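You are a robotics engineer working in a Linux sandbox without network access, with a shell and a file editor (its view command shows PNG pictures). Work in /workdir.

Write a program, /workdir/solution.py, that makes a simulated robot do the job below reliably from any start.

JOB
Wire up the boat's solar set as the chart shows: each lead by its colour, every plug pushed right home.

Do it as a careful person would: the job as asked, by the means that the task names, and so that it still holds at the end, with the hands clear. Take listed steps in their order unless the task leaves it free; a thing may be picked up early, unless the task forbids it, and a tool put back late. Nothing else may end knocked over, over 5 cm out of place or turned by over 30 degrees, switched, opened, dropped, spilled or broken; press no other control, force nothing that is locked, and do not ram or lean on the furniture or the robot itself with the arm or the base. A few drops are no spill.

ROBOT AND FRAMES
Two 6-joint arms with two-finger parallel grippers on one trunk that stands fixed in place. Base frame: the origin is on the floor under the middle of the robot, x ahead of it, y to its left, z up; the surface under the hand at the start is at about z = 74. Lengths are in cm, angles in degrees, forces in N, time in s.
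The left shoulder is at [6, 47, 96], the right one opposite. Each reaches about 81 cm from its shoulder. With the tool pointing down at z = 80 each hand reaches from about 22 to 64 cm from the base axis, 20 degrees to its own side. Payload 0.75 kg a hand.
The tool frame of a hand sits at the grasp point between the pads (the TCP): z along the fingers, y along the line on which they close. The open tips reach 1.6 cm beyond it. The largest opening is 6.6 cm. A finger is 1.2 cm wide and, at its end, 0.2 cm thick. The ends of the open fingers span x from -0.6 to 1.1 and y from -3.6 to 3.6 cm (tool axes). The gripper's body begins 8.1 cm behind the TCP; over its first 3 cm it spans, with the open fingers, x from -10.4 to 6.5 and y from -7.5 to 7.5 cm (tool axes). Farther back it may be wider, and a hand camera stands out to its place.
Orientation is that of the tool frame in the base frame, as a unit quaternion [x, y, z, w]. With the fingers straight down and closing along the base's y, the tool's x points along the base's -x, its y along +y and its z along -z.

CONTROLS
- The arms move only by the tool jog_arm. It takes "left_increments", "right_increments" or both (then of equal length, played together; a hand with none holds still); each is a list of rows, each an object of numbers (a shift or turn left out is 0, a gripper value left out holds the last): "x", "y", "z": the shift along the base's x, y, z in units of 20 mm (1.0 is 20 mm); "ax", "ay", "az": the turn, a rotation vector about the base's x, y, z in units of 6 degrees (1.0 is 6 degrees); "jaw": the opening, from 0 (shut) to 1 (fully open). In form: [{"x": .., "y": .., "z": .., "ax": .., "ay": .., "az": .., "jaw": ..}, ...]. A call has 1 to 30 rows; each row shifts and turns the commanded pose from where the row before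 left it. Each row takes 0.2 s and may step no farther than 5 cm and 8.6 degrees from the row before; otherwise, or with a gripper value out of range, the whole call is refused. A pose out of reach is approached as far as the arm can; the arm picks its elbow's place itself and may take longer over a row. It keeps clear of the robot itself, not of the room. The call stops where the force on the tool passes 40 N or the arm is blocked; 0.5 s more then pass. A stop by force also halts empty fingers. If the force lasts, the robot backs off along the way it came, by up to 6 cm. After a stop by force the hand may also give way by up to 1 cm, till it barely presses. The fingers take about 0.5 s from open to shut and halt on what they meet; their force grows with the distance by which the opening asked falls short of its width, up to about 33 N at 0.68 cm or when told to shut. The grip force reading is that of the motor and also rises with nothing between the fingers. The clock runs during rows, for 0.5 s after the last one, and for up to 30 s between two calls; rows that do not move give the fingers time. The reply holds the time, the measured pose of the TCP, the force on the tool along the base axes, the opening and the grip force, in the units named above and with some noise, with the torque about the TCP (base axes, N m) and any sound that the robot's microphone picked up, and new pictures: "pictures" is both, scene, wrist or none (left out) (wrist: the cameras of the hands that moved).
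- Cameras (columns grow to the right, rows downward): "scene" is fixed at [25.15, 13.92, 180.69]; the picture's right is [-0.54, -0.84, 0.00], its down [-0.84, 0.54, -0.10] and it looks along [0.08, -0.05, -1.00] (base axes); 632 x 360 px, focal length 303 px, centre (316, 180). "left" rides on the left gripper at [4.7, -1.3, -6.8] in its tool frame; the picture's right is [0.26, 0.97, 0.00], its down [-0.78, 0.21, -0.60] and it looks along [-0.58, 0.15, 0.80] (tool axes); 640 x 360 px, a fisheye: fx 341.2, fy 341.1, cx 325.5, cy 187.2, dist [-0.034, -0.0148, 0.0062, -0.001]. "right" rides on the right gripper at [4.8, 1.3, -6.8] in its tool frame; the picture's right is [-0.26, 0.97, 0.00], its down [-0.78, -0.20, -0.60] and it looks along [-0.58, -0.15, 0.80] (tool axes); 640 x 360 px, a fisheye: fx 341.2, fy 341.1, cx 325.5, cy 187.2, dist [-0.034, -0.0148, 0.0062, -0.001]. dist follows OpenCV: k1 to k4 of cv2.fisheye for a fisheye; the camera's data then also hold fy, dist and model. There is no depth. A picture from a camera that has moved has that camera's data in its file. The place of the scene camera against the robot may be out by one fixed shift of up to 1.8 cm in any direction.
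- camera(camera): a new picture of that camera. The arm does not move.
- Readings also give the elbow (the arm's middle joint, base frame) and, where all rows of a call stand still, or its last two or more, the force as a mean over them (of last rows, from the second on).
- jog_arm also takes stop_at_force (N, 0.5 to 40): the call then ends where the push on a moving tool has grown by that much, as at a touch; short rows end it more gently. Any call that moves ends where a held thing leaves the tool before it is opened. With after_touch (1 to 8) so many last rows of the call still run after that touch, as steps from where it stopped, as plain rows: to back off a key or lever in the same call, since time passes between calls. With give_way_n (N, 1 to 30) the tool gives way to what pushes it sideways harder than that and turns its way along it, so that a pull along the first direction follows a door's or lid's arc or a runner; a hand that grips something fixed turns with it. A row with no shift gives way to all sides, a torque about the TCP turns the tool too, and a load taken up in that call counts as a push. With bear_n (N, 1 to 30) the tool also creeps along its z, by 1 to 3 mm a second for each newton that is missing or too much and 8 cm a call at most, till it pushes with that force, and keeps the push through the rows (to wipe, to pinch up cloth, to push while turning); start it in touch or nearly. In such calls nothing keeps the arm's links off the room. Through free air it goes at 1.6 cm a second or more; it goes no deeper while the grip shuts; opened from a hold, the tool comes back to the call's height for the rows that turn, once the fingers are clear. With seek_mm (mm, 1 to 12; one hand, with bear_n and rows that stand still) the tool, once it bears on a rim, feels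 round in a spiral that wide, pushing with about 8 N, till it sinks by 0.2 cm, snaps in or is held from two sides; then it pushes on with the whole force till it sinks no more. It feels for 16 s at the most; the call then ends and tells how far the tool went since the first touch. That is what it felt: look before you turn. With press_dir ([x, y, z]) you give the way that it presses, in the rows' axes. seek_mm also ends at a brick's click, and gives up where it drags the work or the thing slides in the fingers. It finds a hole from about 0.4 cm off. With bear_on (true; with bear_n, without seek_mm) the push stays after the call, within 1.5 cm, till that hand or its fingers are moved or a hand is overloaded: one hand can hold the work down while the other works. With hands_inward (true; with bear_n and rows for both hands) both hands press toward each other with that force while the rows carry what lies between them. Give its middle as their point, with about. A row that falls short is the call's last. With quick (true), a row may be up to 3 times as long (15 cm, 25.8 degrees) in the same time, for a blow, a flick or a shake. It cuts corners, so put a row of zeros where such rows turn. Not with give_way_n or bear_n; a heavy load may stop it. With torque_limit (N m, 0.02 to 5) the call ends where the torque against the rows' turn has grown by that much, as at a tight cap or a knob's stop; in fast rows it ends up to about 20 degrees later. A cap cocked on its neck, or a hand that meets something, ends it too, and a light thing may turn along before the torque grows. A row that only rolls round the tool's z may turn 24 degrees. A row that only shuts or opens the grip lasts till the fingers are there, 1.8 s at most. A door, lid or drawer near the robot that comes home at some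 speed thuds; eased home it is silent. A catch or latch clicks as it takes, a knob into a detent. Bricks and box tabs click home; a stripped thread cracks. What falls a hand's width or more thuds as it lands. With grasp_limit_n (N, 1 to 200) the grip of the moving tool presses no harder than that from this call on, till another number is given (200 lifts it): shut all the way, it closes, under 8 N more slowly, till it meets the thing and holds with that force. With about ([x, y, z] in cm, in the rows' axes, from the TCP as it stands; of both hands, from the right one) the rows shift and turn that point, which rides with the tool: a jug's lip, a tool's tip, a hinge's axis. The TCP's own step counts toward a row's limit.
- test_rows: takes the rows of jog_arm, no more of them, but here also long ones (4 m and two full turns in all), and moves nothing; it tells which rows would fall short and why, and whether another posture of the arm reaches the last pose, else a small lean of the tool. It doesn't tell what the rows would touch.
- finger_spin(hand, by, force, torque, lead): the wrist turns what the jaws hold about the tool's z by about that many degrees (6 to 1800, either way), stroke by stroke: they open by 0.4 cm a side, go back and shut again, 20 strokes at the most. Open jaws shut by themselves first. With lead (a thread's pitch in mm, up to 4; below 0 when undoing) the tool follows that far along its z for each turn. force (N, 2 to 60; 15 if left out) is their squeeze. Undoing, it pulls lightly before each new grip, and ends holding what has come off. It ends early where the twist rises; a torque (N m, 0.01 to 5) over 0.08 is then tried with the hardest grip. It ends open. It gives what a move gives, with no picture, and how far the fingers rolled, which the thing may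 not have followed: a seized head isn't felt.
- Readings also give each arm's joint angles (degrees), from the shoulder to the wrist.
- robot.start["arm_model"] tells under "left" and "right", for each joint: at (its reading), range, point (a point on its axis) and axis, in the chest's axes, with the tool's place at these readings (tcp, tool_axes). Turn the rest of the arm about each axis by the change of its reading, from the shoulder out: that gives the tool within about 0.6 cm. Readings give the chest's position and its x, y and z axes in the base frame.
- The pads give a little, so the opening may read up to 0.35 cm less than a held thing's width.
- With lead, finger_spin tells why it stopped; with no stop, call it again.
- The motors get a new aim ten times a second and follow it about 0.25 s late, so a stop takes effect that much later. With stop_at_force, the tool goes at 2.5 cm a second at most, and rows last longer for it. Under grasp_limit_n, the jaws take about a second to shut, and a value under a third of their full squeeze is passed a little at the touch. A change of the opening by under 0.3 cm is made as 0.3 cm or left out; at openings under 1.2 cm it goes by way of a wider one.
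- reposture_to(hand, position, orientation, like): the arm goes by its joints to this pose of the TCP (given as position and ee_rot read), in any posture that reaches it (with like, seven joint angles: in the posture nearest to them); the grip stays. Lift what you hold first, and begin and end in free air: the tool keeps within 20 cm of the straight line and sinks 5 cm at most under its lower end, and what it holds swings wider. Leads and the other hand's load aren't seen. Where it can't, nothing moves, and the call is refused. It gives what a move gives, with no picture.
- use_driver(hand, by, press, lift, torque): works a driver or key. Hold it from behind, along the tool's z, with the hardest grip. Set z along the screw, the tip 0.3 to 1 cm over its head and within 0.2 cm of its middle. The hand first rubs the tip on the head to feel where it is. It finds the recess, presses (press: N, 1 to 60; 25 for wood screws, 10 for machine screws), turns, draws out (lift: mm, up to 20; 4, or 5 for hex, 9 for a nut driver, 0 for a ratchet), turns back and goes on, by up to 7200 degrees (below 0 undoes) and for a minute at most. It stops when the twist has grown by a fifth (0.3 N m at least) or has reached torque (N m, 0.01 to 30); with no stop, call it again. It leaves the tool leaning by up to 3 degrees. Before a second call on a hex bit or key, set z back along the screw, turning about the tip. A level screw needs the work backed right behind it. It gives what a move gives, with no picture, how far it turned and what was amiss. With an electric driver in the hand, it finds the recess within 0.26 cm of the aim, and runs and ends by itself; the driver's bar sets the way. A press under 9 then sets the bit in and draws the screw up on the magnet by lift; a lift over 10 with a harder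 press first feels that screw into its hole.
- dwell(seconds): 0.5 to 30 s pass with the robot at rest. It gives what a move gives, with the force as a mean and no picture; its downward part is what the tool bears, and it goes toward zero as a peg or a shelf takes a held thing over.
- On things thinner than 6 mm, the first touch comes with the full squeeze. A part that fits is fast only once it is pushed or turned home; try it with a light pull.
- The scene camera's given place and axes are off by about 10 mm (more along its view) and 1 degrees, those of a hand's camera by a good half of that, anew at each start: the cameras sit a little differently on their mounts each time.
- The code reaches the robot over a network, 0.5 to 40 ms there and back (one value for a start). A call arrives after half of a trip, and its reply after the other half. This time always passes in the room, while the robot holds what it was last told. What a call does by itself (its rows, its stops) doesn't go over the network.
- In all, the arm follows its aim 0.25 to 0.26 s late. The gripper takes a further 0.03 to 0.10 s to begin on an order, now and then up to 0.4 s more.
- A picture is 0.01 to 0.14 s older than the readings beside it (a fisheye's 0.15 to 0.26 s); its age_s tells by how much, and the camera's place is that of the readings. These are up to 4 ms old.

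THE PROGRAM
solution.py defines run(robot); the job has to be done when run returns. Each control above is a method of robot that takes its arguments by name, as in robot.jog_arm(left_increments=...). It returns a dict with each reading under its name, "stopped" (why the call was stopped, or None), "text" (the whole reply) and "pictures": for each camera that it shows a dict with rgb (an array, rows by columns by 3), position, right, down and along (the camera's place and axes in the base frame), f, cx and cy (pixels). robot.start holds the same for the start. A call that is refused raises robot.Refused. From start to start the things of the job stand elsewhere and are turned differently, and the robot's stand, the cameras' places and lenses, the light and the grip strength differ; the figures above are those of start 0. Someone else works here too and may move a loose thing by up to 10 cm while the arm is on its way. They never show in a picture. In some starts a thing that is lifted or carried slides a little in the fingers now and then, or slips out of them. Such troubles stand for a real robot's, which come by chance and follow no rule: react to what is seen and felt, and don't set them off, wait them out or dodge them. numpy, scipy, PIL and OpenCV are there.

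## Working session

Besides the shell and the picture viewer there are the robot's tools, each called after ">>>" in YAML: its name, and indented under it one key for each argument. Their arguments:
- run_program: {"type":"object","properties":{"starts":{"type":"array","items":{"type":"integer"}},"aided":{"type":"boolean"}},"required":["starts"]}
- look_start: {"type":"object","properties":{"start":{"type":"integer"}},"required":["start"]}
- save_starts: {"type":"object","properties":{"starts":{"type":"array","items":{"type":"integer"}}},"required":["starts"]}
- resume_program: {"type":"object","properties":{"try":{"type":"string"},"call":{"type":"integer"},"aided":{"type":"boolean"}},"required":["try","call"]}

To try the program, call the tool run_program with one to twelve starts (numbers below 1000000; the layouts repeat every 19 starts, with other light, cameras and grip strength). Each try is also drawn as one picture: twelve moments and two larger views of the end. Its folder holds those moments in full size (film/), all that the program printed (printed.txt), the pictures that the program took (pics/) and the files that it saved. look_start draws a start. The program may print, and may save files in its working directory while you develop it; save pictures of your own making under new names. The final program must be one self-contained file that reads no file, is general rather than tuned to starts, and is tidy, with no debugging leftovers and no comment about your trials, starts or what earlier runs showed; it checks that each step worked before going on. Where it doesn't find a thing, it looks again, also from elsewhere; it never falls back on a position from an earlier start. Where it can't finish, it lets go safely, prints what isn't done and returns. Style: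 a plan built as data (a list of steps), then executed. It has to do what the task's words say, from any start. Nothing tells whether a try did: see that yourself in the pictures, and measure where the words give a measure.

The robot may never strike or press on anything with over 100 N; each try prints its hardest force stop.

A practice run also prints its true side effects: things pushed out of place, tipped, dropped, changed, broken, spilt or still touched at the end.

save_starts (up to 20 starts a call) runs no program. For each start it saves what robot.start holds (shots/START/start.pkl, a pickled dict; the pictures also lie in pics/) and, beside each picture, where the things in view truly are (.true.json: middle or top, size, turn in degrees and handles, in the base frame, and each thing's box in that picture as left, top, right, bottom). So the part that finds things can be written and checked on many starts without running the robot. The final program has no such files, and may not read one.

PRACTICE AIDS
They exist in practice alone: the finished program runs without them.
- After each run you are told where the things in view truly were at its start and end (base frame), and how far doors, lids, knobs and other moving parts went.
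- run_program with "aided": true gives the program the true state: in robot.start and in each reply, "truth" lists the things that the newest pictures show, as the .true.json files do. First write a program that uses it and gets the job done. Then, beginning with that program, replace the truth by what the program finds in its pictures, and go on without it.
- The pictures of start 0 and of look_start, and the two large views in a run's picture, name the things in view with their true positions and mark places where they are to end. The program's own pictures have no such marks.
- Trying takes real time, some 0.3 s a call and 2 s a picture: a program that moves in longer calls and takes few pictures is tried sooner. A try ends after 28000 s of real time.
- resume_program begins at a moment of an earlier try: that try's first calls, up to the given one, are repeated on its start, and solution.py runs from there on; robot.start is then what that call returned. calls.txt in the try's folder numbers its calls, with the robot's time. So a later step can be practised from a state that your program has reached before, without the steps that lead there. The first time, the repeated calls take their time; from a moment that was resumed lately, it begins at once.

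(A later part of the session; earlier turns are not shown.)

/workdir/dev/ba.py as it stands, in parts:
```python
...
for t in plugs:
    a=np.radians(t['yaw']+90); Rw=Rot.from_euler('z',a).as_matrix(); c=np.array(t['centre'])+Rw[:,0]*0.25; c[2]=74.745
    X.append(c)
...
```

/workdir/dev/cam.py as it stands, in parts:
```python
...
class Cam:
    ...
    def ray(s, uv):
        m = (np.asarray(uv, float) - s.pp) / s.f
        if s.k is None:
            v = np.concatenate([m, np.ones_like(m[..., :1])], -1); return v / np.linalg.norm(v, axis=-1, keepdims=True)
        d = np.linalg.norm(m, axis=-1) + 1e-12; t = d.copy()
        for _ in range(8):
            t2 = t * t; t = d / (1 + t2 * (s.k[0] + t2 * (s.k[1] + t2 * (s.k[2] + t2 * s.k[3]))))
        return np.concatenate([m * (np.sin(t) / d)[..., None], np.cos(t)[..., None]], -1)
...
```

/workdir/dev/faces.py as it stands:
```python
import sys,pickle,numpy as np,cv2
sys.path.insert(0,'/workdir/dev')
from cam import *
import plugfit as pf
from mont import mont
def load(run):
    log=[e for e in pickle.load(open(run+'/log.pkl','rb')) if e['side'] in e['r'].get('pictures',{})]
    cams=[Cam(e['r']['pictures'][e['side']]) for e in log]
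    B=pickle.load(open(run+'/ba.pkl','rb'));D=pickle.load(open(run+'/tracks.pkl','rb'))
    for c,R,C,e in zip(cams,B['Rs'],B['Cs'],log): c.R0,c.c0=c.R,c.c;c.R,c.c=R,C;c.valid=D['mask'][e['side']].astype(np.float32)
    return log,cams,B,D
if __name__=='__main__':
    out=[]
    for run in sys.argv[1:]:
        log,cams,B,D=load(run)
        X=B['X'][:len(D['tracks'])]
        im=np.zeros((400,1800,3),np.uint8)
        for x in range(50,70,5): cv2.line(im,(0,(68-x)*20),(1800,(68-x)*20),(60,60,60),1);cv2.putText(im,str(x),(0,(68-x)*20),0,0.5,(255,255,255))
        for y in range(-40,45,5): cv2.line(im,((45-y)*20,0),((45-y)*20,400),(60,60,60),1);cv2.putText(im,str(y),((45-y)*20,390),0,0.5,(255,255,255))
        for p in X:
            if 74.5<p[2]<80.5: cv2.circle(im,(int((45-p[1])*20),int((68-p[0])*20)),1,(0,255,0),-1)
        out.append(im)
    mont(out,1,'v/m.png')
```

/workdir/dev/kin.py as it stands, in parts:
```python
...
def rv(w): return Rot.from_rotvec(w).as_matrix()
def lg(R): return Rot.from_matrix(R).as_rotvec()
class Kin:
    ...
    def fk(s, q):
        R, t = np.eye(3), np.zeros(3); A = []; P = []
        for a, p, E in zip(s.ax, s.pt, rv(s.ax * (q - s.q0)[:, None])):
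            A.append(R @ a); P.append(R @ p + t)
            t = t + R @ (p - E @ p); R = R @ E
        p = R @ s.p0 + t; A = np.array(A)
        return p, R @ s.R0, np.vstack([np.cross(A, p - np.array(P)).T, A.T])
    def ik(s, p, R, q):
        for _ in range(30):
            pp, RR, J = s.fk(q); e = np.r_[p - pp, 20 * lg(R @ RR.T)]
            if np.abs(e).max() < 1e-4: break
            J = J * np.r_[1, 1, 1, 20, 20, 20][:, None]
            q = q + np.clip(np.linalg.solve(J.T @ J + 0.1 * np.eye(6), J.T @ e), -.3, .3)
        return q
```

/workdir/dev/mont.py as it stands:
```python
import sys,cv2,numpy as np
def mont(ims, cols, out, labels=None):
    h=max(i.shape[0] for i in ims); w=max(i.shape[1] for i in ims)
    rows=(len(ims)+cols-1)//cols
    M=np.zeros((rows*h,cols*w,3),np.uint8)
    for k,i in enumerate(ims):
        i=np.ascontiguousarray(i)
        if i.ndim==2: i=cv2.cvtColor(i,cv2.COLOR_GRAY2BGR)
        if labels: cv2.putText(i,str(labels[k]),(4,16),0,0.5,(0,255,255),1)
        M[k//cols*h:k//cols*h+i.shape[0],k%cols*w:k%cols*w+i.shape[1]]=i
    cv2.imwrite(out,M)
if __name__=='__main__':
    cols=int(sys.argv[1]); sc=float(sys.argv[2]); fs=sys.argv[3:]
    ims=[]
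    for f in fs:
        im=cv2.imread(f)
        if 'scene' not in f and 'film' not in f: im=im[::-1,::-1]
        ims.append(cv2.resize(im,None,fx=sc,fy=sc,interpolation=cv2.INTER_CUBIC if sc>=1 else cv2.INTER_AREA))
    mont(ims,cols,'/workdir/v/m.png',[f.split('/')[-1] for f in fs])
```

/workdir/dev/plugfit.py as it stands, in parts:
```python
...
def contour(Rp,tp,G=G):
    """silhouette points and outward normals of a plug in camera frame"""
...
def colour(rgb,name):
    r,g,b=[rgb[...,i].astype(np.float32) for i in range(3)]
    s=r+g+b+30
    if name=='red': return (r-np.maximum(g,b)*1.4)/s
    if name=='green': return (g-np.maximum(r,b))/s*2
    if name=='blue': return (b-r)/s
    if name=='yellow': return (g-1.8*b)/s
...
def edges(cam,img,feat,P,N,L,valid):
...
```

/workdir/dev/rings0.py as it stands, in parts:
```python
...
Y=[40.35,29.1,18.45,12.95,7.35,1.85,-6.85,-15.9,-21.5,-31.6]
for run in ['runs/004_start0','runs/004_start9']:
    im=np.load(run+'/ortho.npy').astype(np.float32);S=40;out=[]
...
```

View /workdir/v/m.png

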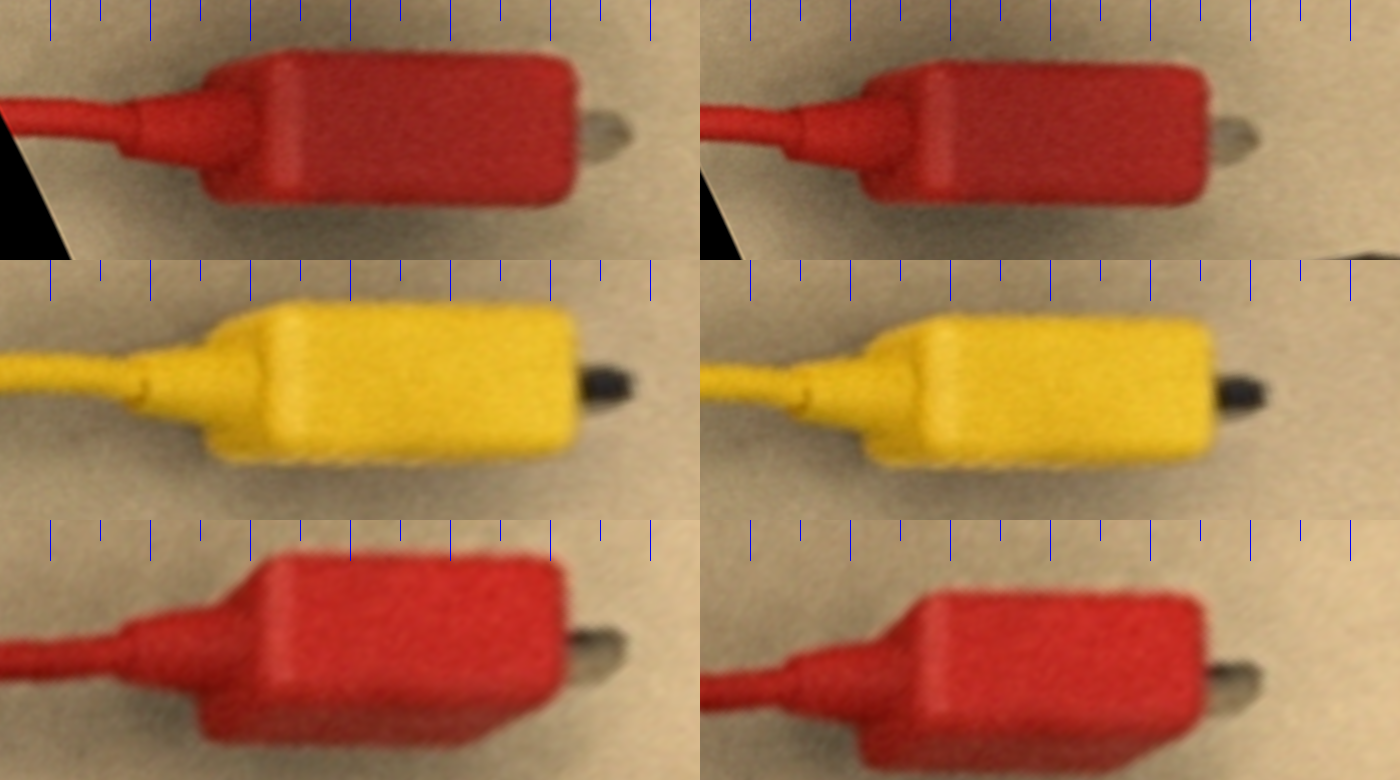

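```bash
cd /workdir; sed -i 's/^G=.*/G=dict(hl=1.4,hw=0.75,r=0.25,rl=1.2,r0=0.45,r1=0.28,pin=1.0,pr=0.275)/' dev/plugfit.py; sed -i 's/Rw\[:,0\]\*0.25/Rw[:,0]*0.1/' dev/ba.py; python3 dev/ba.py runs/004_start0 | head -2;  python3 dev/ba.py runs/004_start9 | head -2
cat > dev/pluggeo2.py <<'EOF'
import sys; sys.path.insert(0,'/workdir/dev')
from faces import *
from scipy.optimize import least_squares
np.set_printoptions(suppress=True,linewidth=200)
for run in ['runs/004_start0','runs/004_start9']:
    log,cams,B,D=load(run)
    X=B['X'][:len(D['tracks'])]; x0=np.median(X[(X[:,2]>74.3)&(X[:,2]<81),0]); print('face',x0)
    plugs={tuple(t['centre']):t for e in log for t in e['r']['truth'] if 'plug' in t['name'] and 'grey' not in t['name']}
    A=[];b=[]
    for n,t in enumerate(plugs.values()):
        Rw=Rot.from_euler('z',t['yaw']+90,degrees=True).as_matrix();c=np.array(t['centre'])+Rw[:,0]*0.1;c[2]=74.745
        for cam in cams:
            if np.linalg.norm(c-cam.c)>18: continue
            Rp,tp=cam.R.T@Rw,cam.R.T@(c-cam.c)
            if tp[2]<3: continue
            P,N,K=pf.contour(Rp,tp); q,ok=pf.edges(cam,cam.rgb.astype(np.float32),pf.colour(cam.rgb,t['name'].split()[0]),P,N,5,cam.valid)
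            r=(cam.ray(q)*N).sum(1)*np.linalg.norm(P,axis=1)
            for p,nn,k,rr in zip((P[ok]-tp)@Rp,N[ok]@Rp,K[ok],r[ok]):
                a=np.zeros(8*6+6);a[n*6:n*6+6]=np.r_[nn,np.cross(p,nn)]
                u=(-p[0]-1.4)/1.2
                a[48:]=[abs(nn[0]),abs(nn[1]),abs(nn[2]),1-abs(nn).sum(),0,0] if k==0 else [0,0,0,0,1-u,u]
                A.append(a);b.append(rr)
    A=np.array(A);b=np.array(b);o=least_squares(lambda x:A@x-b,np.zeros(54),loss='cauchy',f_scale=0.02,jac=lambda x:A)
    print(o.x[48:]+[1.4,.75,.75,.25,.45,.28],np.median(abs(o.fun)));print(o.x[:48].reshape(8,6).mean(0).round(3))
EOF
python3 dev/pluggeo2.py
```

```text
anchors 42
median 0.2055727583497825 anchors 0.17540904360377685 [[-0.0, 0.02, 0.0], [0.01, -0.02, -0.0], [-0.01, 0.01, -0.0], [-0.01, -0.01, -0.0], [-0.01, -0.02, -0.0], [0.03, 0.02, 0.0], [0.01, -0.01, 0.0], [-0.02, 0.01, -0.0]]
anchors 63
median 0.21424468573398675 anchors 0.19640580656584022 [[0.03, -0.0, 0.0], [-0.0, 0.01, 0.0], [-0.02, -0.01, -0.0], [-0.01, -0.01, 0.0], [-0.03, 0.02, -0.0], [0.03, -0.03, 0.0], [0.0, 0.02, -0.0], [0.02, 0.0, 0.0]]
face 50.07166492811719
[1.73083751 0.98504582 0.99637579 0.53783767 0.90601431 0.55654776] 0.00892506537963264
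[ 0.003  0.007 -0.016 -0.006  0.003 -0.003]
face 55.054944750447746
[1.72499801 0.97814822 0.98312852 0.50969024 0.90056328 0.55364412] 0.007657908105318301
[-0.    -0.002  0.014  0.008  0.003 -0.005]
```

```bash
cd /workdir; sed -i 's/^G=.*/G=dict(hl=1.49,hw=0.74,r=0.27,rl=1.0,r0=0.45,r1=0.28,pin=1.0,pr=0.275)/' dev/plugfit.py; sed -i 's/Rw\[:,0\]\*0.1/Rw[:,0]*0.0/' dev/ba.py; python3 dev/ba.py runs/004_start0 | sed -n '2p;10,14p';  python3 dev/ba.py runs/004_start9 | head -2
cat > dev/arm.py <<'EOF'
from kin import *
import time
np.set_printoptions(suppress=True,linewidth=200)
def tool_rot(yaw, pitch, roll=0.0):
    return Rot.from_euler('ZXY', [yaw, roll, -pitch], degrees=True).as_matrix() @ np.diag([-1.0, 1.0, -1.0])
SLACK=np.radians([0.35,0.8,0.55,0.1,0.1,0.1])
class Arm:
    def __init__(s, robot, side, log):
        s.robot, s.side, s.log = robot, side, log
        s.K = Kin(robot.start, side); s.read(robot.start)
        s.qc = s.q.copy(); s.play = np.zeros(6); s.bias = np.zeros(6)
    def read(s, r):
        s.r = r; g = lambda k: r[s.side + '_' + k]
        s.p = np.array(g('position'), float); s.R = Rot.from_quat(g('ee_rot')).as_matrix()
        s.f = np.array(g('force'), float); s.t = np.array(g('torque'), float)
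        s.q = s.K.ik(s.p, s.R, np.radians(g('joint angles'))[s.K.u])
    def send(s, qs, jaw=None, free=True, tag='', **kw):
        rows = []; p0, R0, _ = s.K.fk(s.qc)
        for q in qs:
            p, R, _ = s.K.fk(q)
            row = dict(zip(('x', 'y', 'z', 'ax', 'ay', 'az'), map(float, np.r_[(p - p0) / 2, np.degrees(lg(R @ R0.T)) / 6])))
            if jaw is not None: row['jaw'] = jaw
            rows.append(row); p0, R0 = p, R
        s.qc = qs[-1]
        r = s.robot.jog_arm(**{s.side + '_increments': rows}, **kw); s.read(r)
        if r['stopped']: s.qc = s.q + s.bias; s.play[:] = 0
        elif free: s.bias = s.qc - s.q - s.play
        s.log.append(dict(tag=tag, side=s.side, r=r, qc=s.qc.copy(), q=s.q.copy(), bias=s.bias.copy()))
        return r
    def go(s, p, R=None, step=2.0, turn=5, hold=0, **kw):
        R = s.R if R is None else R
        d = np.array(p, float) - s.p; w = lg(R @ s.R.T)
        n = int(max(1, np.ceil(np.linalg.norm(d) / step), np.ceil(np.degrees(np.linalg.norm(w)) / turn)))
        q = s.q; qs = []
        for u in np.arange(1, n + 1) / n:
            qn = s.K.ik(s.p + u * d, rv(u * w) @ s.R, q)
            s.play = np.where(np.abs(qn - q) > np.radians(0.03), np.sign(qn - q) * SLACK, s.play)
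            q = qn; qs.append(q + s.play + s.bias)
        r = s.send(qs + qs[-1:] * hold, **kw)
        print(kw.get('tag', ''), 't=%.1f' % r['time'], 'err', (s.p - p).round(2), np.degrees(lg(s.R @ R.T)).round(1), 'f', s.f, s.t, 'op', r[s.side + '_opening'], r[s.side + '_grip_force'], r['stopped'])
        return r
    def settle(s, p, R=None, tol=0.06, tries=4, **kw):
        R = s.R if R is None else R
        for _ in range(tries):
            r = s.go(p, R, **kw)
            if np.linalg.norm(s.p - p) < tol: break
        return r
EOF
cat > solution.py <<'EOF'
import sys, os, pickle
sys.path.insert(0, '/workdir/dev')
from arm import *
def run(robot):
    log = []
    L, Rr = Arm(robot, 'left', log), Arm(robot, 'right', log)
    Rr.go([28, -38, 100], tool_rot(0, 0))
    E = rv(np.radians([0.5, 0.4, 3.4]))
    def plug(near):
        r = robot.camera(camera='left'); log.append(dict(tag='look', side='left', r=r, last=L.r))
        t = min([t for t in r['truth'] if t['name'] == 'red plug'], key=lambda t: np.linalg.norm(np.array(t['centre']) - near))
        print('   plug', t['centre'], t['yaw'] + 90, t['tilt'], t['foot_top_z'])
        return np.array(t['centre']), t['yaw'] + 90
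    c = np.array([43.8, 21.5, 74.75]); R = E @ tool_rot(13, 25)
    g = c + [0.1, -0.13, 0.1] - R @ [0, 0, 1.0]
    L.go(g + [0, 0, 6], R, jaw=0.55)
    L.settle(g + [0, 0, 2.5], R); plug(c)
    L.settle(g, R); plug(c)
    L.send([L.qc] * 4, jaw=0.0); print(L.r['text']); plug(c)
    L.go(g + [0, 0, 4], R); c, yaw = plug(L.p)
    S = np.array([49.97, 10.2 + 2.8, 78.48])
    R = E @ tool_rot(0, 25)
    L.settle(S - [5.0, 0, -1], R)
    for k in range(2):
        c, yaw = plug(L.p)
        R = rv(np.radians([0, 0, -yaw])) @ R
        L.settle(L.p + S - [3.2, 0, 0] - c, R)
    c, yaw = plug(L.p)
    p = L.p.copy()
    for k in range(1, 16):
        L.go(p + [0.25 * k, 0, 0], R, free=False) if k < 4 else L.send([L.K.ik(L.K.fk(L.qc)[0] + [0.5, 0, 0], L.K.fk(L.qc)[1], L.qc)], free=False)
        print(k, (L.p - p).round(2), np.degrees(lg(L.R @ R.T)).round(1), L.f, L.t, np.degrees(L.qc - L.bias - L.q).round(2), [x for x in L.r['text'].split('\n') if 'sound' in x or 'click' in x or 'hear' in x], L.r['stopped'])
        if k % 2: plug(L.p)
    pickle.dump(log, open('log.pkl', 'wb'))
EOF
```

```text
median 0.2055162093583158 anchors 0.13973441312180884 [[0.0, 0.01, 0.0], [0.02, -0.03, 0.0], [-0.02, 0.03, -0.0], [-0.01, 0.0, -0.0], [0.0, -0.02, 0.0], [0.02, 0.02, 0.0], [0.01, -0.02, 0.0], [-0.02, 0.01, -0.0]]
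7 l [44.  6. 79.] rot [-0.5  0.  -3.5] cam [-0.19  0.51  0.23] tcp [-0.13  0.08  0.22] q [ 51.  48.  69. -14.  56.  58.]
8 l [44. 12. 79.] rot [-0.5 -0.2 -3.4] cam [-0.23  0.5   0.23] tcp [-0.14  0.08  0.25] q [ 46.  39.  85. -15.  48.  55.]
9 l [45. 18. 80.] rot [-0.5 -0.2 -3.4] cam [-0.19  0.53  0.28] tcp [-0.11  0.12  0.29] q [ 41.  33.  96. -15.  41.  51.]
10 l [44. 24. 80.] rot [-0.4 -0.7 -3.3] cam [-0.25  0.53  0.23] tcp [-0.13  0.13  0.3 ] q [ 34.  27. 107. -15.  36.  46.]
11 l [45. 30. 80.] rot [-0.4 -0.8 -3.2] cam [-0.2   0.57  0.23] tcp [-0.07  0.18  0.31] q [ 27.  23. 114. -13.  31.  37.]
anchors 65
median 0.21376816946206378 anchors 0.13658636169037539 [[0.03, -0.0, 0.0], [-0.01, 0.01, 0.0], [-0.02, -0.01, -0.0], [-0.01, -0.02, -0.0], [-0.03, 0.03, -0.0], [0.03, -0.03, 0.0], [-0.01, 0.02, -0.0], [0.02, -0.0, 0.0]]
```

>>> run_program:
  starts: [0]
  aided: true

```text
start 0: the program ran to its end; ended at 37 s after 54 calls; force stops 0; side effects: board red lead b is still touched; picture: runs/006_start0/film.png
truly, at the start (base frame, cm): yellow lead middle [26.1, 40.9, 74.3]; yellow plug middle [38.1, 40.8, 74.7], turned -108.0 degrees; yellow plug middle [35.9, 34.0, 74.7], turned -108.0 degrees; red lead middle [31.8, 22.5, 74.3]; red plug middle [42.2, 28.5, 74.7], turned -77.0 degrees; red plug middle [43.8, 21.5, 74.7], turned -77.0 degrees; green lead middle [30.8, 1.1, 74.4]; green plug middle [42.0, 6.2, 74.7], turned -82.0 degrees; green plug middle [42.3, -1.0, 74.7], turned -82.0 degrees; blue lead middle [29.3, -10.9, 74.5]; blue plug middle [39.8, -6.0, 74.7], turned -84.0 degrees; blue plug middle [41.4, -12.9, 74.7], turned -83.0 degrees; grey lead middle [24.9, -25.9, 74.3]; grey plug middle [36.6, -20.4, 74.7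], turned -81.0 degrees; grey plug middle [37.8, -27.5, 74.7], turned -81.0 degrees
truly, at the end (base frame, cm): yellow plug middle [38.1, 40.8, 74.7], turned -108.0 degrees; yellow plug middle [35.9, 34.0, 74.7], turned -108.0 degrees; red lead middle [35.2, 18.2, 74.3]; red plug middle [42.2, 28.5, 74.7], turned -69.0 degrees; red plug middle [48.7, 12.0, 76.6], turned -92.0 degrees; green lead middle [30.8, 1.1, 74.4]; green plug middle [42.0, 6.2, 74.7], turned -82.0 degrees; green plug middle [42.3, -1.0, 74.7], turned -82.0 degrees; blue lead middle [29.3, -10.9, 74.5]; blue plug middle [39.8, -6.0, 74.7], turned -84.0 degrees; blue plug middle [41.4, -12.9, 74.7], turned -83.0 degrees; grey lead middle [24.9, -25.9, 74.3]; grey plug middle [36.6, -20.4, 74.7], turned -81.0 degrees; grey plug middle [37.8, -27.5, 74.7], turned -81.0 degrees; wiring chart middle [80.1, 15.0, 87.3], turned -86.0 degrees
f [-3.2  2.9  0.8] [0.05 0.06 0.05] op 1.41 33.0 None
1 [0.44 0.   0.05] [ 0.1 -0.2 -0.2] [-3.2  2.9  0.8] [0.05 0.06 0.05] [-0.25  0.71 -0.33  0.15 -0.07  0.01] [] None
   plug [47.0, 13.0, 78.4] -1.0 94 [77.4, 79.3]
 t=27.1 err [0.24 0.   0.1 ] [ 0.1 -0.5 -0.2] f [-3.1  3.2  2.1] [-0.02 -0.01  0.07] op 1.41 33.0 None
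2 [0.74 0.   0.1 ] [ 0.1 -0.5 -0.2] [-3.1  3.2  2.1] [-0.02 -0.01  0.07] [-0.27  0.74 -0.36  0.68  0.2  -0.26] [] None
 t=27.8 err [0.23 0.04 0.05] [ 0.2 -0.3 -0.1] f [-4.   3.6 -0.1] [-0.02  0.03 -0.02] op 1.41 32.8 None
3 [0.98 0.04 0.05] [ 0.2 -0.3 -0.1] [-4.   3.6 -0.1] [-0.02  0.03 -0.02] [-0.24  0.68 -0.32  0.58  0.08 -0.14] [] None
   plug [47.5, 13.0, 78.4] -1.0 94 [77.4, 79.3]
4 [1.17 0.01 0.03] [ 0.2 -0.2 -0.1] [-7.3  5.   3.7] [-0.04 -0.08  0.08] [-0.5   0.95 -0.86  0.63  0.19 -0.49] [] None
5 [ 1.28 -0.02 -0.04] [ 0.5  0.2 -0.2] [-13.4   8.5   6.9] [-0.05 -0.17  0.14] [-0.8   1.08 -1.11  0.28 -0.28 -0.34] [] None
   plug [47.8, 13.0, 78.3] 0.0 95 [77.3, 79.3]
6 [ 1.36 -0.08 -0.27] [ 0.8  0.7 -0.1] [-18.5  11.   10. ] [-0.05 -0.2   0.22] [-1.16  1.01 -1.37  0.08 -0.62 -0.54] [] None
7 [ 1.45 -0.08 -0.49] [ 1.1  1.2 -0.1] [-20.5  13.6   8.5] [-0.06 -0.24  0.23] [-1.42  1.06 -1.84 -0.14 -0.74 -0.68] [] None
   plug [47.8, 13.0, 78.0] 0.0 103 [76.7, 79.3]
8 [ 1.7  -0.09 -0.95] [ 1.3  1.8 -0.2] [-21.6  13.    5.7] [-0.13 -0.18  0.21] [-1.51  0.66 -1.92 -0.52 -0.75 -0.35] [] None
9 [ 1.88 -0.07 -1.24] [ 1.7  2.1 -0.1] [-22.9  13.8   4.3] [-0.14 -0.18  0.18] [-1.75  0.55 -2.26 -0.45 -0.88 -0.67] [] None
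   plug [48.0, 13.0, 77.4] 0.0 119 [75.5, 79.2]
10 [ 2.22 -0.06 -1.66] [ 1.9  2.6 -0.1] [-23.6  14.2   2. ] [-0.18 -0.2   0.14] [-1.78  0.12 -2.22 -0.69 -0.95 -0.58] [] None
11 [ 2.51 -0.09 -1.87] [ 2.   2.9 -0.3] [-23.8  14.    1.2] [-0.19 -0.15  0.12] [-1.91  0.07 -2.51 -0.73 -0.87 -0.51] [] None
   plug [48.3, 13.0, 76.8] -2.0 135 [74.5, 79.1]
12 [ 2.73 -0.09 -2.05] [ 2.2  3.3 -0.2] [-26.7  16.5   1.5] [-0.22 -0.2   0.16] [-2.05  0.05 -2.75 -0.97 -1.1  -0.49] [] None
13 [ 2.94 -0.3  -2.1 ] [ 2.1  3.4 -0.4] [-27.7  15.8   2. ] [-0.23 -0.14  0.15] [-2.36  0.2  -3.08 -1.03 -0.99 -0.68] [] None
   plug [48.5, 12.8, 76.6] -2.0 146 [74.1, 79.1]
14 [ 3.12 -0.76 -2.12] [ 2.   3.7 -1. ] [-27.9  12.5   1.4] [-0.06 -0.06  0.11] [-2.81  0.19 -3.01 -1.41 -1.03 -0.29] [] None
15 [ 3.34 -1.11 -2.07] [ 1.9  3.7 -1.5] [-30.1  12.5   3.1] [-0.02  0.02  0.1 ] [-3.2   0.4  -3.27 -1.46 -0.84 -0.22] [] None
   plug [48.7, 12.0, 76.6] -2.0 156 [74.1, 79.2]
```

```bash
cd /workdir; d=$(ls -d runs/* | tail -1); grep -v -e '^right' -e '^chest' -e truth $d/printed.txt | head -52; python3 dev/mont.py 3 1 $(ls $d/pics/*_left.png | tail -n +2 | head -12)
```

```text
 t=3.5 err [-0.2  -0.12  0.75] [ 1.  -0.7 -0.1] f [2.1 0.9 1.6] [-0.04  0.05 -0.05] op 6.59 0.1 None
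 t=7.0 err [-0.44  0.26 -0.4 ] [ 0.9  0.2 -0.7] f [-1.9  2.2  1.8] [0.03 0.05 0.  ] op 3.59 0.0 None
 t=7.9 err [0.1  0.16 0.06] [ 0.2 -0.3  0.5] f [-2.7  1.9  1.4] [0.04 0.03 0.  ] op 3.59 0.1 None
 t=8.8 err [-0.02 -0.19 -0.06] [-0.2 -0.1  0.3] f [-1.3  2.9  1.9] [0.04 0.01 0.01] op 3.59 0.0 None
 t=9.5 err [-0.11  0.17  0.07] [-0.   0.  -0.1] f [ 2.6 -2.6 -2. ] [-0.01  0.02 -0.01] op 3.59 0.0 None
 t=10.3 err [ 0.08 -0.05 -0.07] [ 0.2 -0.1  0.1] f [-1.8  3.4  1.5] [-0.01  0.   -0.04] op 3.59 0.0 None
   plug [43.8, 21.5, 74.7] 13.0 90 [74.0, 75.5]
 t=11.2 err [-0.09  0.07  0.22] [ 0.3 -0.   0. ] f [-3.1  2.   9.5] [-0.09  0.06 -0.12] op 3.53 0.1 None
 t=11.9 err [-0.08  0.03  0.19] [0.1 0.1 0.1] f [-13.6   7.5  15.3] [-0.07  0.15 -0.15] op 3.48 0.1 None
 t=12.6 err [-0.07  0.02  0.17] [0.  0.  0.2] f [-17.2  11.5  21.4] [-0.28  0.19 -0.25] op 3.4 0.0 None
 t=13.4 err [-0.06  0.01  0.16] [0.  0.  0.1] f [-20.8  11.6  25.6] [-0.37  0.3  -0.27] op 3.38 0.0 None
   plug [43.8, 21.5, 74.7] 13.0 90 [74.0, 75.5]
time: 14.9
left_position: [43.73, 20.4, 75.92]
left_ee_rot: [-0.133, 0.967, 0.027, 0.215]
left_force: [-11.4, 4.4, 15.3]
left_mean force: [-12.33, 4.97, 17.4]
left_torque: [-0.05, 0.19, -0.06]
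left_opening: 1.41
left_grip_force: 33.8
left_joint angles: [44.2, 35.1, 0.0, 105.3, -41.4, 33.2, 93.6]
left_elbow: [21.89, 31.6, 117.09]
left joints allow a turn about the tool's z of: [270.0, -80.0]
   plug [44.1, 20.5, 74.9] 13.0 94 [73.9, 75.8]
 t=15.9 err [ 0.18  0.86 -0.65] [-0.1  0.4  0.4] f [ 1.9 -2.  -2.5] [-0.01 -0.03  0.  ] op 1.41 32.5 None
   plug [44.1, 22.1, 78.1] 14.0 93 [77.1, 79.0]
 t=17.4 err [-0.29 -0.11 -0.28] [-0.1  0.3 -0.1] f [-3.4  3.6  1.3] [-0.02 -0.01  0.04] op 1.41 33.0 None
 t=18.1 err [ 0.18 -0.12  0.08] [ 0.2 -0.2 -0.2] f [-0.3  0.2 -3. ] [-0.08  0.   -0.03] op 1.41 33.0 None
 t=18.9 err [-0.03  0.11 -0.06] [-0.   0.3  0.3] f [ 3.1 -2.6 -2.7] [-0.02 -0.04 -0.02] op 1.41 32.9 None
 t=19.6 err [-0.08  0.09 -0.11] [ 0.2 -0.1 -0.3] f [ 2.9 -4.4 -2.8] [0.05 0.07 0.02] op 1.41 33.3 None
   plug [45.4, 12.9, 78.3] 0.0 94 [77.4, 79.3]
 t=20.3 err [ 0.1   0.11 -0.02] [-0.  -0.1  0.3] f [-3.2  3.6  1.5] [-0.04  0.   -0.02] op 1.41 33.2 None
 t=21.0 err [-0.12 -0.18 -0.07] [-0.2  0.2 -0.2] f [-3.6  2.3  1.4] [ 0.01 -0.02  0.05] op 1.41 32.9 None
 t=21.8 err [-0.11  0.02  0.01] [ 0.2  0.1 -0.2] f [ 2.9 -3.8 -3.1] [-0.07  0.   -0.03] op 1.41 33.2 None
 t=22.5 err [0.13 0.06 0.1 ] [-0.1 -0.2 -0. ] f [-2.9  3.1  1.1] [ 0.05  0.02 -0.01] op 1.41 33.2 None
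   plug [46.9, 13.1, 78.6] 1.0 94 [77.7, 79.6]
 t=23.2 err [-0.15  0.01 -0.15] [-0.   0.5  0.2] f [ 0.5 -0.8  1.1] [ 0.01 -0.01  0.05] op 1.41 33.2 None
 t=23.9 err [-0.1   0.   -0.07] [ 0.2  0.  -0.1] f [ 3.  -2.6 -2.7] [ 0.01 -0.02 -0.02] op 1.41 33.1 None
 t=24.9 err [ 0.31 -0.06  0.32] [-0.5 -0.4  0.1] f [-0.4 -0.4 -2.5] [-0.05  0.    0.01] op 1.41 32.9 None
 t=25.6 err [-0.25 -0.01 -0.23] [0.2 0.3 0.2] f [-1.   0.1  0.1] [-0.05 -0.05  0.05] op 1.41 32.9 None
   plug [46.5, 13.0, 78.3] 0.0 94 [77.3, 79.2]
 t=26.3 err [0.19 0.   0.05] [ 0.1 -0.2 -0.2] f [-3.2  2.9  0.8] [0.05 0.06 0.05] op 1.41 33.0 None
1 [0.44 0.   0.05] [ 0.1 -0.2 -0.2] [-3.2  2.9  0.8] [0.05 0.06 0.05] [-0.25  0.71 -0.33  0.15 -0.07  0.01] [] None
   plug [47.0, 13.0, 78.4] -1.0 94 [77.4, 79.3]
 t=27.1 err [0.24 0.   0.1 ] [ 0.1 -0.5 -0.2] f [-3.1  3.2  2.1] [-0.02 -0.01  0.07] op 1.41 33.0 None
2 [0.74 0.   0.1 ] [ 0.1 -0.5 -0.2] [-3.1  3.2  2.1] [-0.02 -0.01  0.07] [-0.27  0.74 -0.36  0.68  0.2  -0.26] [] None
 t=27.8 err [0.23 0.04 0.05] [ 0.2 -0.3 -0.1] f [-4.   3.6 -0.1] [-0.02  0.03 -0.02] op 1.41 32.8 None
3 [0.98 0.04 0.05] [ 0.2 -0.3 -0.1] [-4.   3.6 -0.1] [-0.02  0.03 -0.02] [-0.24  0.68 -0.32  0.58  0.08 -0.14] [] None
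   plug [47.5, 13.0, 78.4] -1.0 94 [77.4, 79.3]
4 [1.17 0.01 0.03] [ 0.2 -0.2 -0.1] [-7.3  5.   3.7] [-0.04 -0.08  0.08] [-0.5   0.95 -0.86  0.63  0.19 -0.49] [] None
5 [ 1.28 -0.02 -0.04] [ 0.5  0.2 -0.2] [-13.4   8.5   6.9] [-0.05 -0.17  0.14] [-0.8   1.08 -1.11  0.28 -0.28 -0.34] [] None
   plug [47.8, 13.0, 78.3] 0.0 95 [77.3, 79.3]
```

View /workdir/v/m.png

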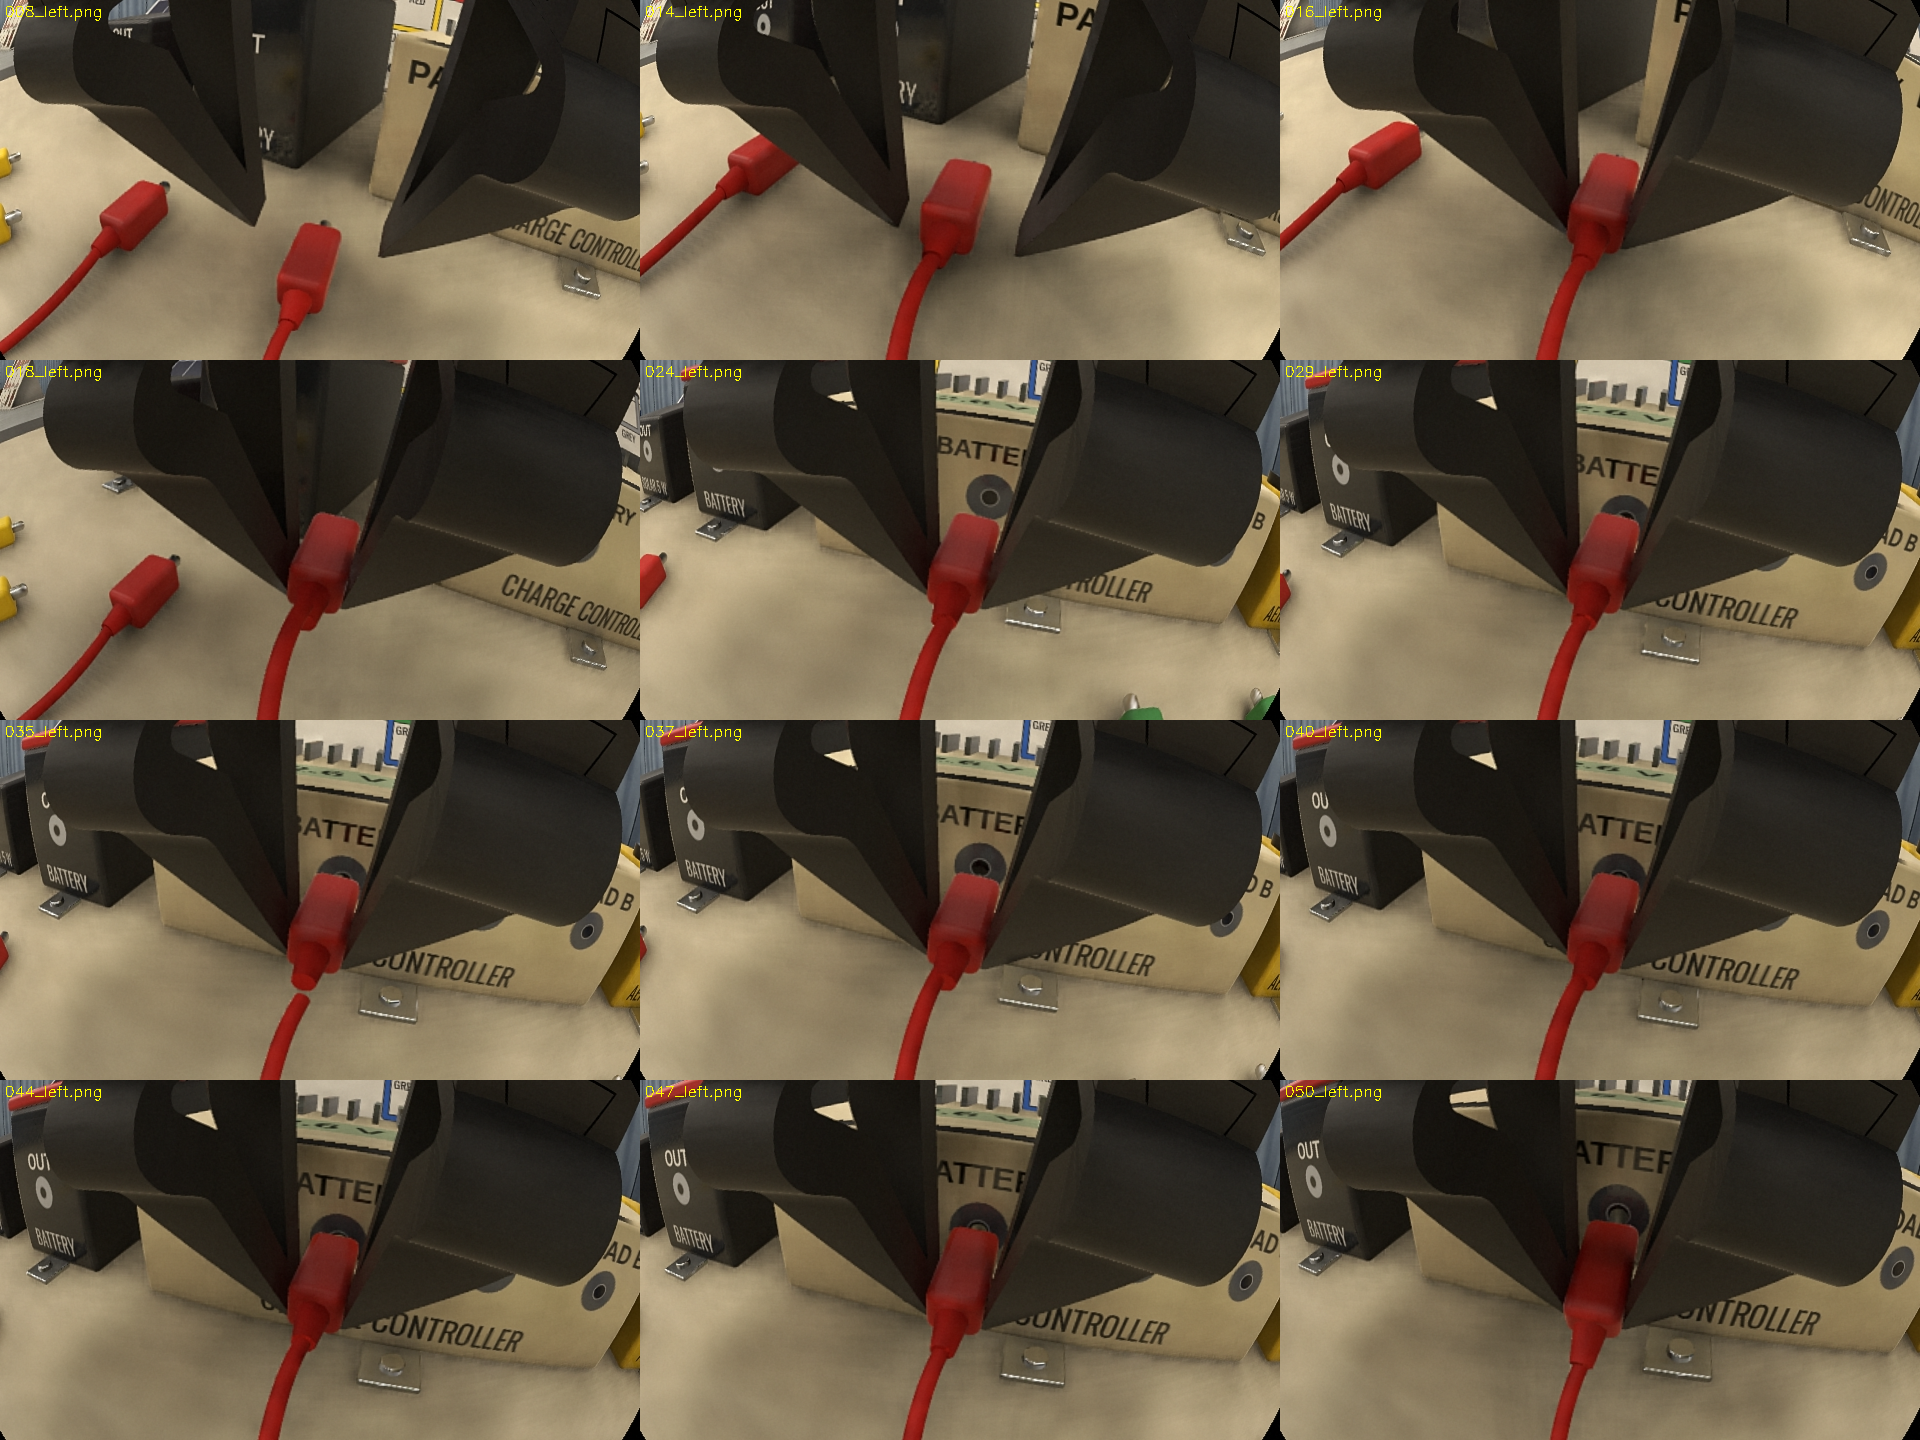

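```bash
cd /workdir; cat > dev/stiff.py <<'EOF'
import sys; sys.path.insert(0,'/workdir/dev')
from kin import *; import pickle
np.set_printoptions(suppress=True,linewidth=200)
st=pickle.load(open('shots/0/start.pkl','rb'))
log=[e for e in pickle.load(open('runs/006_start0/log.pkl','rb')) if e['side']=='left' and 'qc' in e]
K=Kin(st,'left')
for i,e in enumerate(log):
    r=e['r'];_,_,J=K.fk(e['q'])
    F=np.array(r['left_force']);T=np.array(r['left_torque'])
    if 3<i<10 or i>len(log)-15:
        F=F-[-3.2,3.0,1.3]
        print(i,np.degrees(e['qc']-e['q']-log[4 if i<10 else -14]['bias']).round(2),(-J[:3].T@F/100-J[3:].T@T).round(2))
EOF
python3 dev/stiff.py; tail -32 runs/006_start0/calls.txt | head -14 | tr '\n' ';'
```

```text
4 [ 0.35  0.8  -0.55  0.1   0.1   0.1 ] [0.47 0.23 0.35 0.19 0.03 0.03]
5 [ 0.22  1.16  0.39 -0.13 -0.57  0.17] [-0.47  3.84  2.21  0.4   0.25  0.08]
6 [-0.57  1.46 -0.77 -0.42 -0.98  0.36] [-1.14  4.08 -1.25 -0.27 -1.36  0.13]
7 [-0.63  1.75 -0.86 -0.7  -1.26  0.43] [-0.67  5.86 -1.96 -0.29 -2.13  0.14]
8 [-0.69  2.01 -0.93 -0.96 -1.51  0.59] [-1.58  7.19 -2.11 -0.53 -2.27  0.14]
9 [-1.09  1.49  0.06 -0.72 -0.84  0.63] [-1.71  4.91  0.36 -0.18 -0.65  0.05]
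24 [-0.27  0.74 -0.36  0.68  0.2  -0.26] [ 0.19  0.43  0.23  0.01 -0.02 -0.07]
25 [-0.24  0.68 -0.32  0.58  0.08 -0.14] [-0.04 -0.91 -0.77 -0.15 -0.19  0.01]
26 [-0.5   0.95 -0.86  0.63  0.19 -0.49] [-0.48  0.64 -0.76 -0.24 -0.56 -0.09]
27 [-0.8   1.08 -1.11  0.28 -0.28 -0.34] [-1.04  1.28 -2.18 -0.56 -1.56 -0.15]
28 [-1.16  1.01 -1.37  0.08 -0.62 -0.54] [-1.66  2.02 -3.18 -0.86 -2.37 -0.23]
29 [-1.42  1.06 -1.84 -0.14 -0.74 -0.68] [-1.25  0.66 -4.77 -1.   -3.05 -0.25]
30 [-1.51  0.66 -1.92 -0.52 -0.75 -0.35] [-1.86 -0.96 -5.72 -1.35 -3.1  -0.25]
31 [-1.75  0.55 -2.26 -0.45 -0.88 -0.67] [-1.98 -2.03 -6.66 -1.5  -3.4  -0.23]
32 [-1.78  0.12 -2.22 -0.69 -0.95 -0.58] [-2.05 -3.45 -7.57 -1.64 -3.57 -0.21]
33 [-1.91  0.07 -2.51 -0.73 -0.87 -0.51] [-2.2  -3.97 -7.82 -1.73 -3.61 -0.19]
34 [-2.05  0.05 -2.75 -0.97 -1.1  -0.49] [-2.05 -4.51 -9.02 -1.87 -4.31 -0.24]
35 [-2.36  0.2  -3.08 -1.03 -0.99 -0.68] [-2.72 -4.33 -8.95 -2.03 -4.31 -0.23]
36 [-2.81  0.19 -3.01 -1.41 -1.03 -0.29] [-4.34 -4.42 -8.45 -2.22 -3.96 -0.13]
37 [-3.2   0.4  -3.27 -1.46 -0.84 -0.22] [-5.19 -3.85 -8.51 -2.4  -4.21 -0.1 ]
23 21.0 s jog_arm;24 21.8 s jog_arm;25 22.5 s jog_arm;26 22.5 s camera;27 23.2 s jog_arm;28 23.9 s jog_arm;29 24.9 s jog_arm;30 25.6 s jog_arm;31 25.6 s camera;32 26.3 s jog_arm;33 26.4 s camera;34 27.1 s jog_arm;35 27.8 s jog_arm;36 27.8 s camera;
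```

```bash
cd /workdir; python3 - <<'EOF'
s=open('dev/arm.py').read()
s=s.replace("s.K = Kin(robot.start, side)","s.K = Kin(robot.start if 'arm_model' in robot.start else pickle.load(open('/workdir/shots/0/start.pkl','rb')), side)").replace("import time","import time,pickle")
s=s.replace("SLACK=np.radians([0.35,0.8,0.55,0.1,0.1,0.1])","SLACK=np.radians([0.28,0.68,0.45,0.05,0.05,0.05])")
s+='''
def extra(r):
    return [x for x in r['text'].split('\\n') if not x.startswith(('left_','right_','chest','time','truth')) and 'joints allow' not in x]
'''
open('dev/arm.py','w').write(s)
EOF
cat > solution.py <<'EOF'
import sys, os, pickle
sys.path.insert(0, '/workdir/dev')
from arm import *
def run(robot):
    log = []
    print(robot.start.keys())
    L = Arm(robot, 'left', log)
    def plug():
        r = robot.camera(camera='left'); log.append(dict(tag='look', side='left', r=r, last=L.r))
        t = min([t for t in r['truth'] if t['name'] == 'red plug'], key=lambda t: np.linalg.norm(np.array(t['centre']) - L.p))
        print('   plug', t['centre'], t['yaw'] + 90, t['tilt'])
        return np.array(t['centre']), t['yaw'] + 90, t['tilt'] - 90
    S = np.array([49.97, 10.2 + 2.8, 78.48])
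    for dy, dz in [(0, 0), (0.2, 0), (0, -0.2)]:
        print('TRIAL', dy, dz)
        for k in range(2):
            c, yaw, tilt = plug()
            D = rv(np.radians([0, tilt, -yaw]))
            L.settle(L.p + S + [-3.0, dy, dz] - (L.p + D @ (c - L.p)), D @ L.R, tol=0.1, tries=2)
        plug(); p = L.p.copy()
        r = L.send([L.qc], free=False, bear_n=20, seek_mm=4, press_dir=[1, 0, 0])
        print('SEEK', r['time'], (L.p - p).round(2), L.f, L.t, r['stopped'], extra(r))
        plug()
        L.qc = L.q + L.bias
        r = L.go(L.p - [3, 0, 0], step=0.5); print(extra(r))
    pickle.dump(log, open('log.pkl', 'wb'))
EOF
sed -n 18,23p runs/006_start0/calls.txt
```

```text
18 18.1 s jog_arm
19 18.9 s jog_arm
20 19.6 s jog_arm
21 19.6 s camera
22 20.3 s jog_arm
23 21.0 s jog_arm
```

>>> resume_program:
  try: "runs/006_start0"
  call: 20
  aided: true

```text
start 0: the program ran to its end; ended at 72 s after 30 calls; force stops 0; side effects: board red lead b is still touched; picture: runs/007_start0/film.png
truly, at the start (base frame, cm): yellow lead middle [26.1, 40.9, 74.3]; yellow plug middle [38.1, 40.8, 74.7], turned -108.0 degrees; yellow plug middle [35.9, 34.0, 74.7], turned -108.0 degrees; red lead middle [31.8, 22.5, 74.3]; red plug middle [42.2, 28.5, 74.7], turned -77.0 degrees; red plug middle [43.8, 21.5, 74.7], turned -77.0 degrees; green lead middle [30.8, 1.1, 74.4]; green plug middle [42.0, 6.2, 74.7], turned -82.0 degrees; green plug middle [42.3, -1.0, 74.7], turned -82.0 degrees; blue lead middle [29.3, -10.9, 74.5]; blue plug middle [39.8, -6.0, 74.7], turned -84.0 degrees; blue plug middle [41.4, -12.9, 74.7], turned -83.0 degrees; grey lead middle [24.9, -25.9, 74.3]; grey plug middle [36.6, -20.4, 74.7], turned -81.0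 degrees; grey plug middle [37.8, -27.5, 74.7], turned -81.0 degrees
truly, at the end (base frame, cm): yellow lead middle [26.1, 40.9, 74.3]; yellow plug middle [38.1, 40.8, 74.7], turned -108.0 degrees; yellow plug middle [35.9, 34.0, 74.7], turned -108.0 degrees; red lead middle [32.7, 18.0, 75.4]; red plug middle [42.3, 28.4, 74.7], turned -63.0 degrees; red plug middle [44.9, 13.3, 78.5], turned -93.0 degrees; green lead middle [30.8, 1.1, 74.4]; green plug middle [42.0, 6.2, 74.7], turned -82.0 degrees; green plug middle [42.3, -1.0, 74.7], turned -82.0 degrees; blue lead middle [29.3, -10.9, 74.5]; blue plug middle [39.8, -6.0, 74.7], turned -84.0 degrees; blue plug middle [41.4, -12.9, 74.7], turned -83.0 degrees; grey lead middle [24.9, -25.9, 74.3]; grey plug middle [36.6, -20.4, 74.7], turned -81.0 degrees; grey plug middle [37.8, -27.5, 74.7], turned -81.0 degrees; wiring chart middle [80.1, 15.0, 87.3], turned -86.0 degrees
8] [0.04 0.01 0.09] op 1.41 32.9 None
   plug [46.8, 13.1, 78.3] 0.0 90
SEEK 28.2 [ 1.66 -0.09  0.26] [-0.8  0.7  0.9] [-0.09 -0.05 -0.04] stopped in row 1 (left hand): it sank and bears again, or is held from two sides; the commanded pose is now the measured one ['the left tool went since the first touch: [0.76, 0.0, -0.03]', 'heard: snap', 'stopped in row 1 (left hand): it sank and bears again, or is held from two sides; the commanded pose is now the measured one']
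   plug [48.5, 13.0, 78.5] 0.0 89
 t=30.0 err [-0.01  0.15 -0.22] [ 0.   0.2 -0.2] f [ 3.8 -4.5 -2.7] [ 0.05  0.06 -0.02] op 1.39 32.6 None
['heard: pop']
TRIAL 0.2 0
   plug [45.4, 13.1, 78.3] -1.0 89
 t=30.7 err [ 0.   -0.04  0.13] [-0.3 -0.2  0.3] f [-3.   4.3  1.5] [-0.05  0.04 -0.02] op 1.39 33.2 None
 t=31.4 err [ 0.07  0.04 -0.06] [0.  0.  0.4] f [-3.6  2.9  1. ] [-0.05 -0.02  0.02] op 1.39 32.9 None
   plug [47.1, 13.3, 78.4] 0.0 90
 t=32.3 err [-0.12 -0.06 -0.11] [ 0.2  0.  -0.2] f [ 3.5 -4.1 -1.1] [ 0.01 -0.02 -0.06] op 1.39 32.7 None
 t=33.0 err [-0.06 -0.12 -0.02] [-0.1 -0.1 -0.2] f [-1.  -0.3 -2.6] [-0.06 -0.02  0.04] op 1.39 33.1 None
   plug [46.9, 13.1, 78.5] 0.0 90
SEEK 50.5 [ 0.68 -0.55  0.37] [-10.2  -2.7  -2.9] [-0.06  0.03 -0.12] None ['the left tool went since the first touch: [0.03, -0.18, -0.41]']
   plug [47.6, 12.5, 78.9] -3.0 90
 t=52.3 err [2.66 2.4  0.92] [-0.3 -1.4  3.1] f [ 4.1 -4.4 -3.2] [0.03 0.05 0.  ] op 1.39 33.1 None
[]
TRIAL 0 -0.2
   plug [47.2, 14.9, 79.8] 0.0 92
 t=53.2 err [-0.09  0.15  0.15] [-0.1 -0.4  0.2] f [-3.8  3.6  0.9] [-0.05 -0.05  0.05] op 1.39 32.6 None
 t=54.0 err [-0.02 -0.04 -0.04] [ 0.  -0.   0.2] f [-4.3  3.8  1.1] [0.02 0.   0.03] op 1.39 32.9 None
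   plug [47.0, 12.9, 78.2] 0.0 89
 t=54.7 err [ 0.01  0.12 -0.26] [ 0.2  0.7 -0.4] f [ 4.  -3.5 -1.6] [0.03 0.06 0.  ] op 1.39 33.2 None
 t=55.4 err [-0.02  0.   -0.04] [ 0.2 -0.3  0.2] f [ 3.8 -4.1 -3.1] [-0.05  0.02 -0.05] op 1.39 32.7 None
   plug [47.0, 13.0, 78.3] 0.0 91
SEEK 70.3 [1.05 0.07 0.6 ] [-1.7  2.2  1.4] [-0.03 -0.04  0.  ] stopped in row 1 (left hand): it sank and bears again, or is held from two sides; the commanded pose is now the measured one ['the left tool went since the first touch: [0.51, 0.61, -0.06]', 'stopped in row 1 (left hand): it sank and bears again, or is held from two sides; the commanded pose is now the measured one']
   plug [47.9, 13.1, 78.8] -3.0 83
 t=72.1 err [-0.02  0.25 -0.24] [0.1 0.2 0. ] f [ 3.9 -3.6 -2.1] [ 0.03  0.04 -0.02] op 1.39 33.0 None
[]
```

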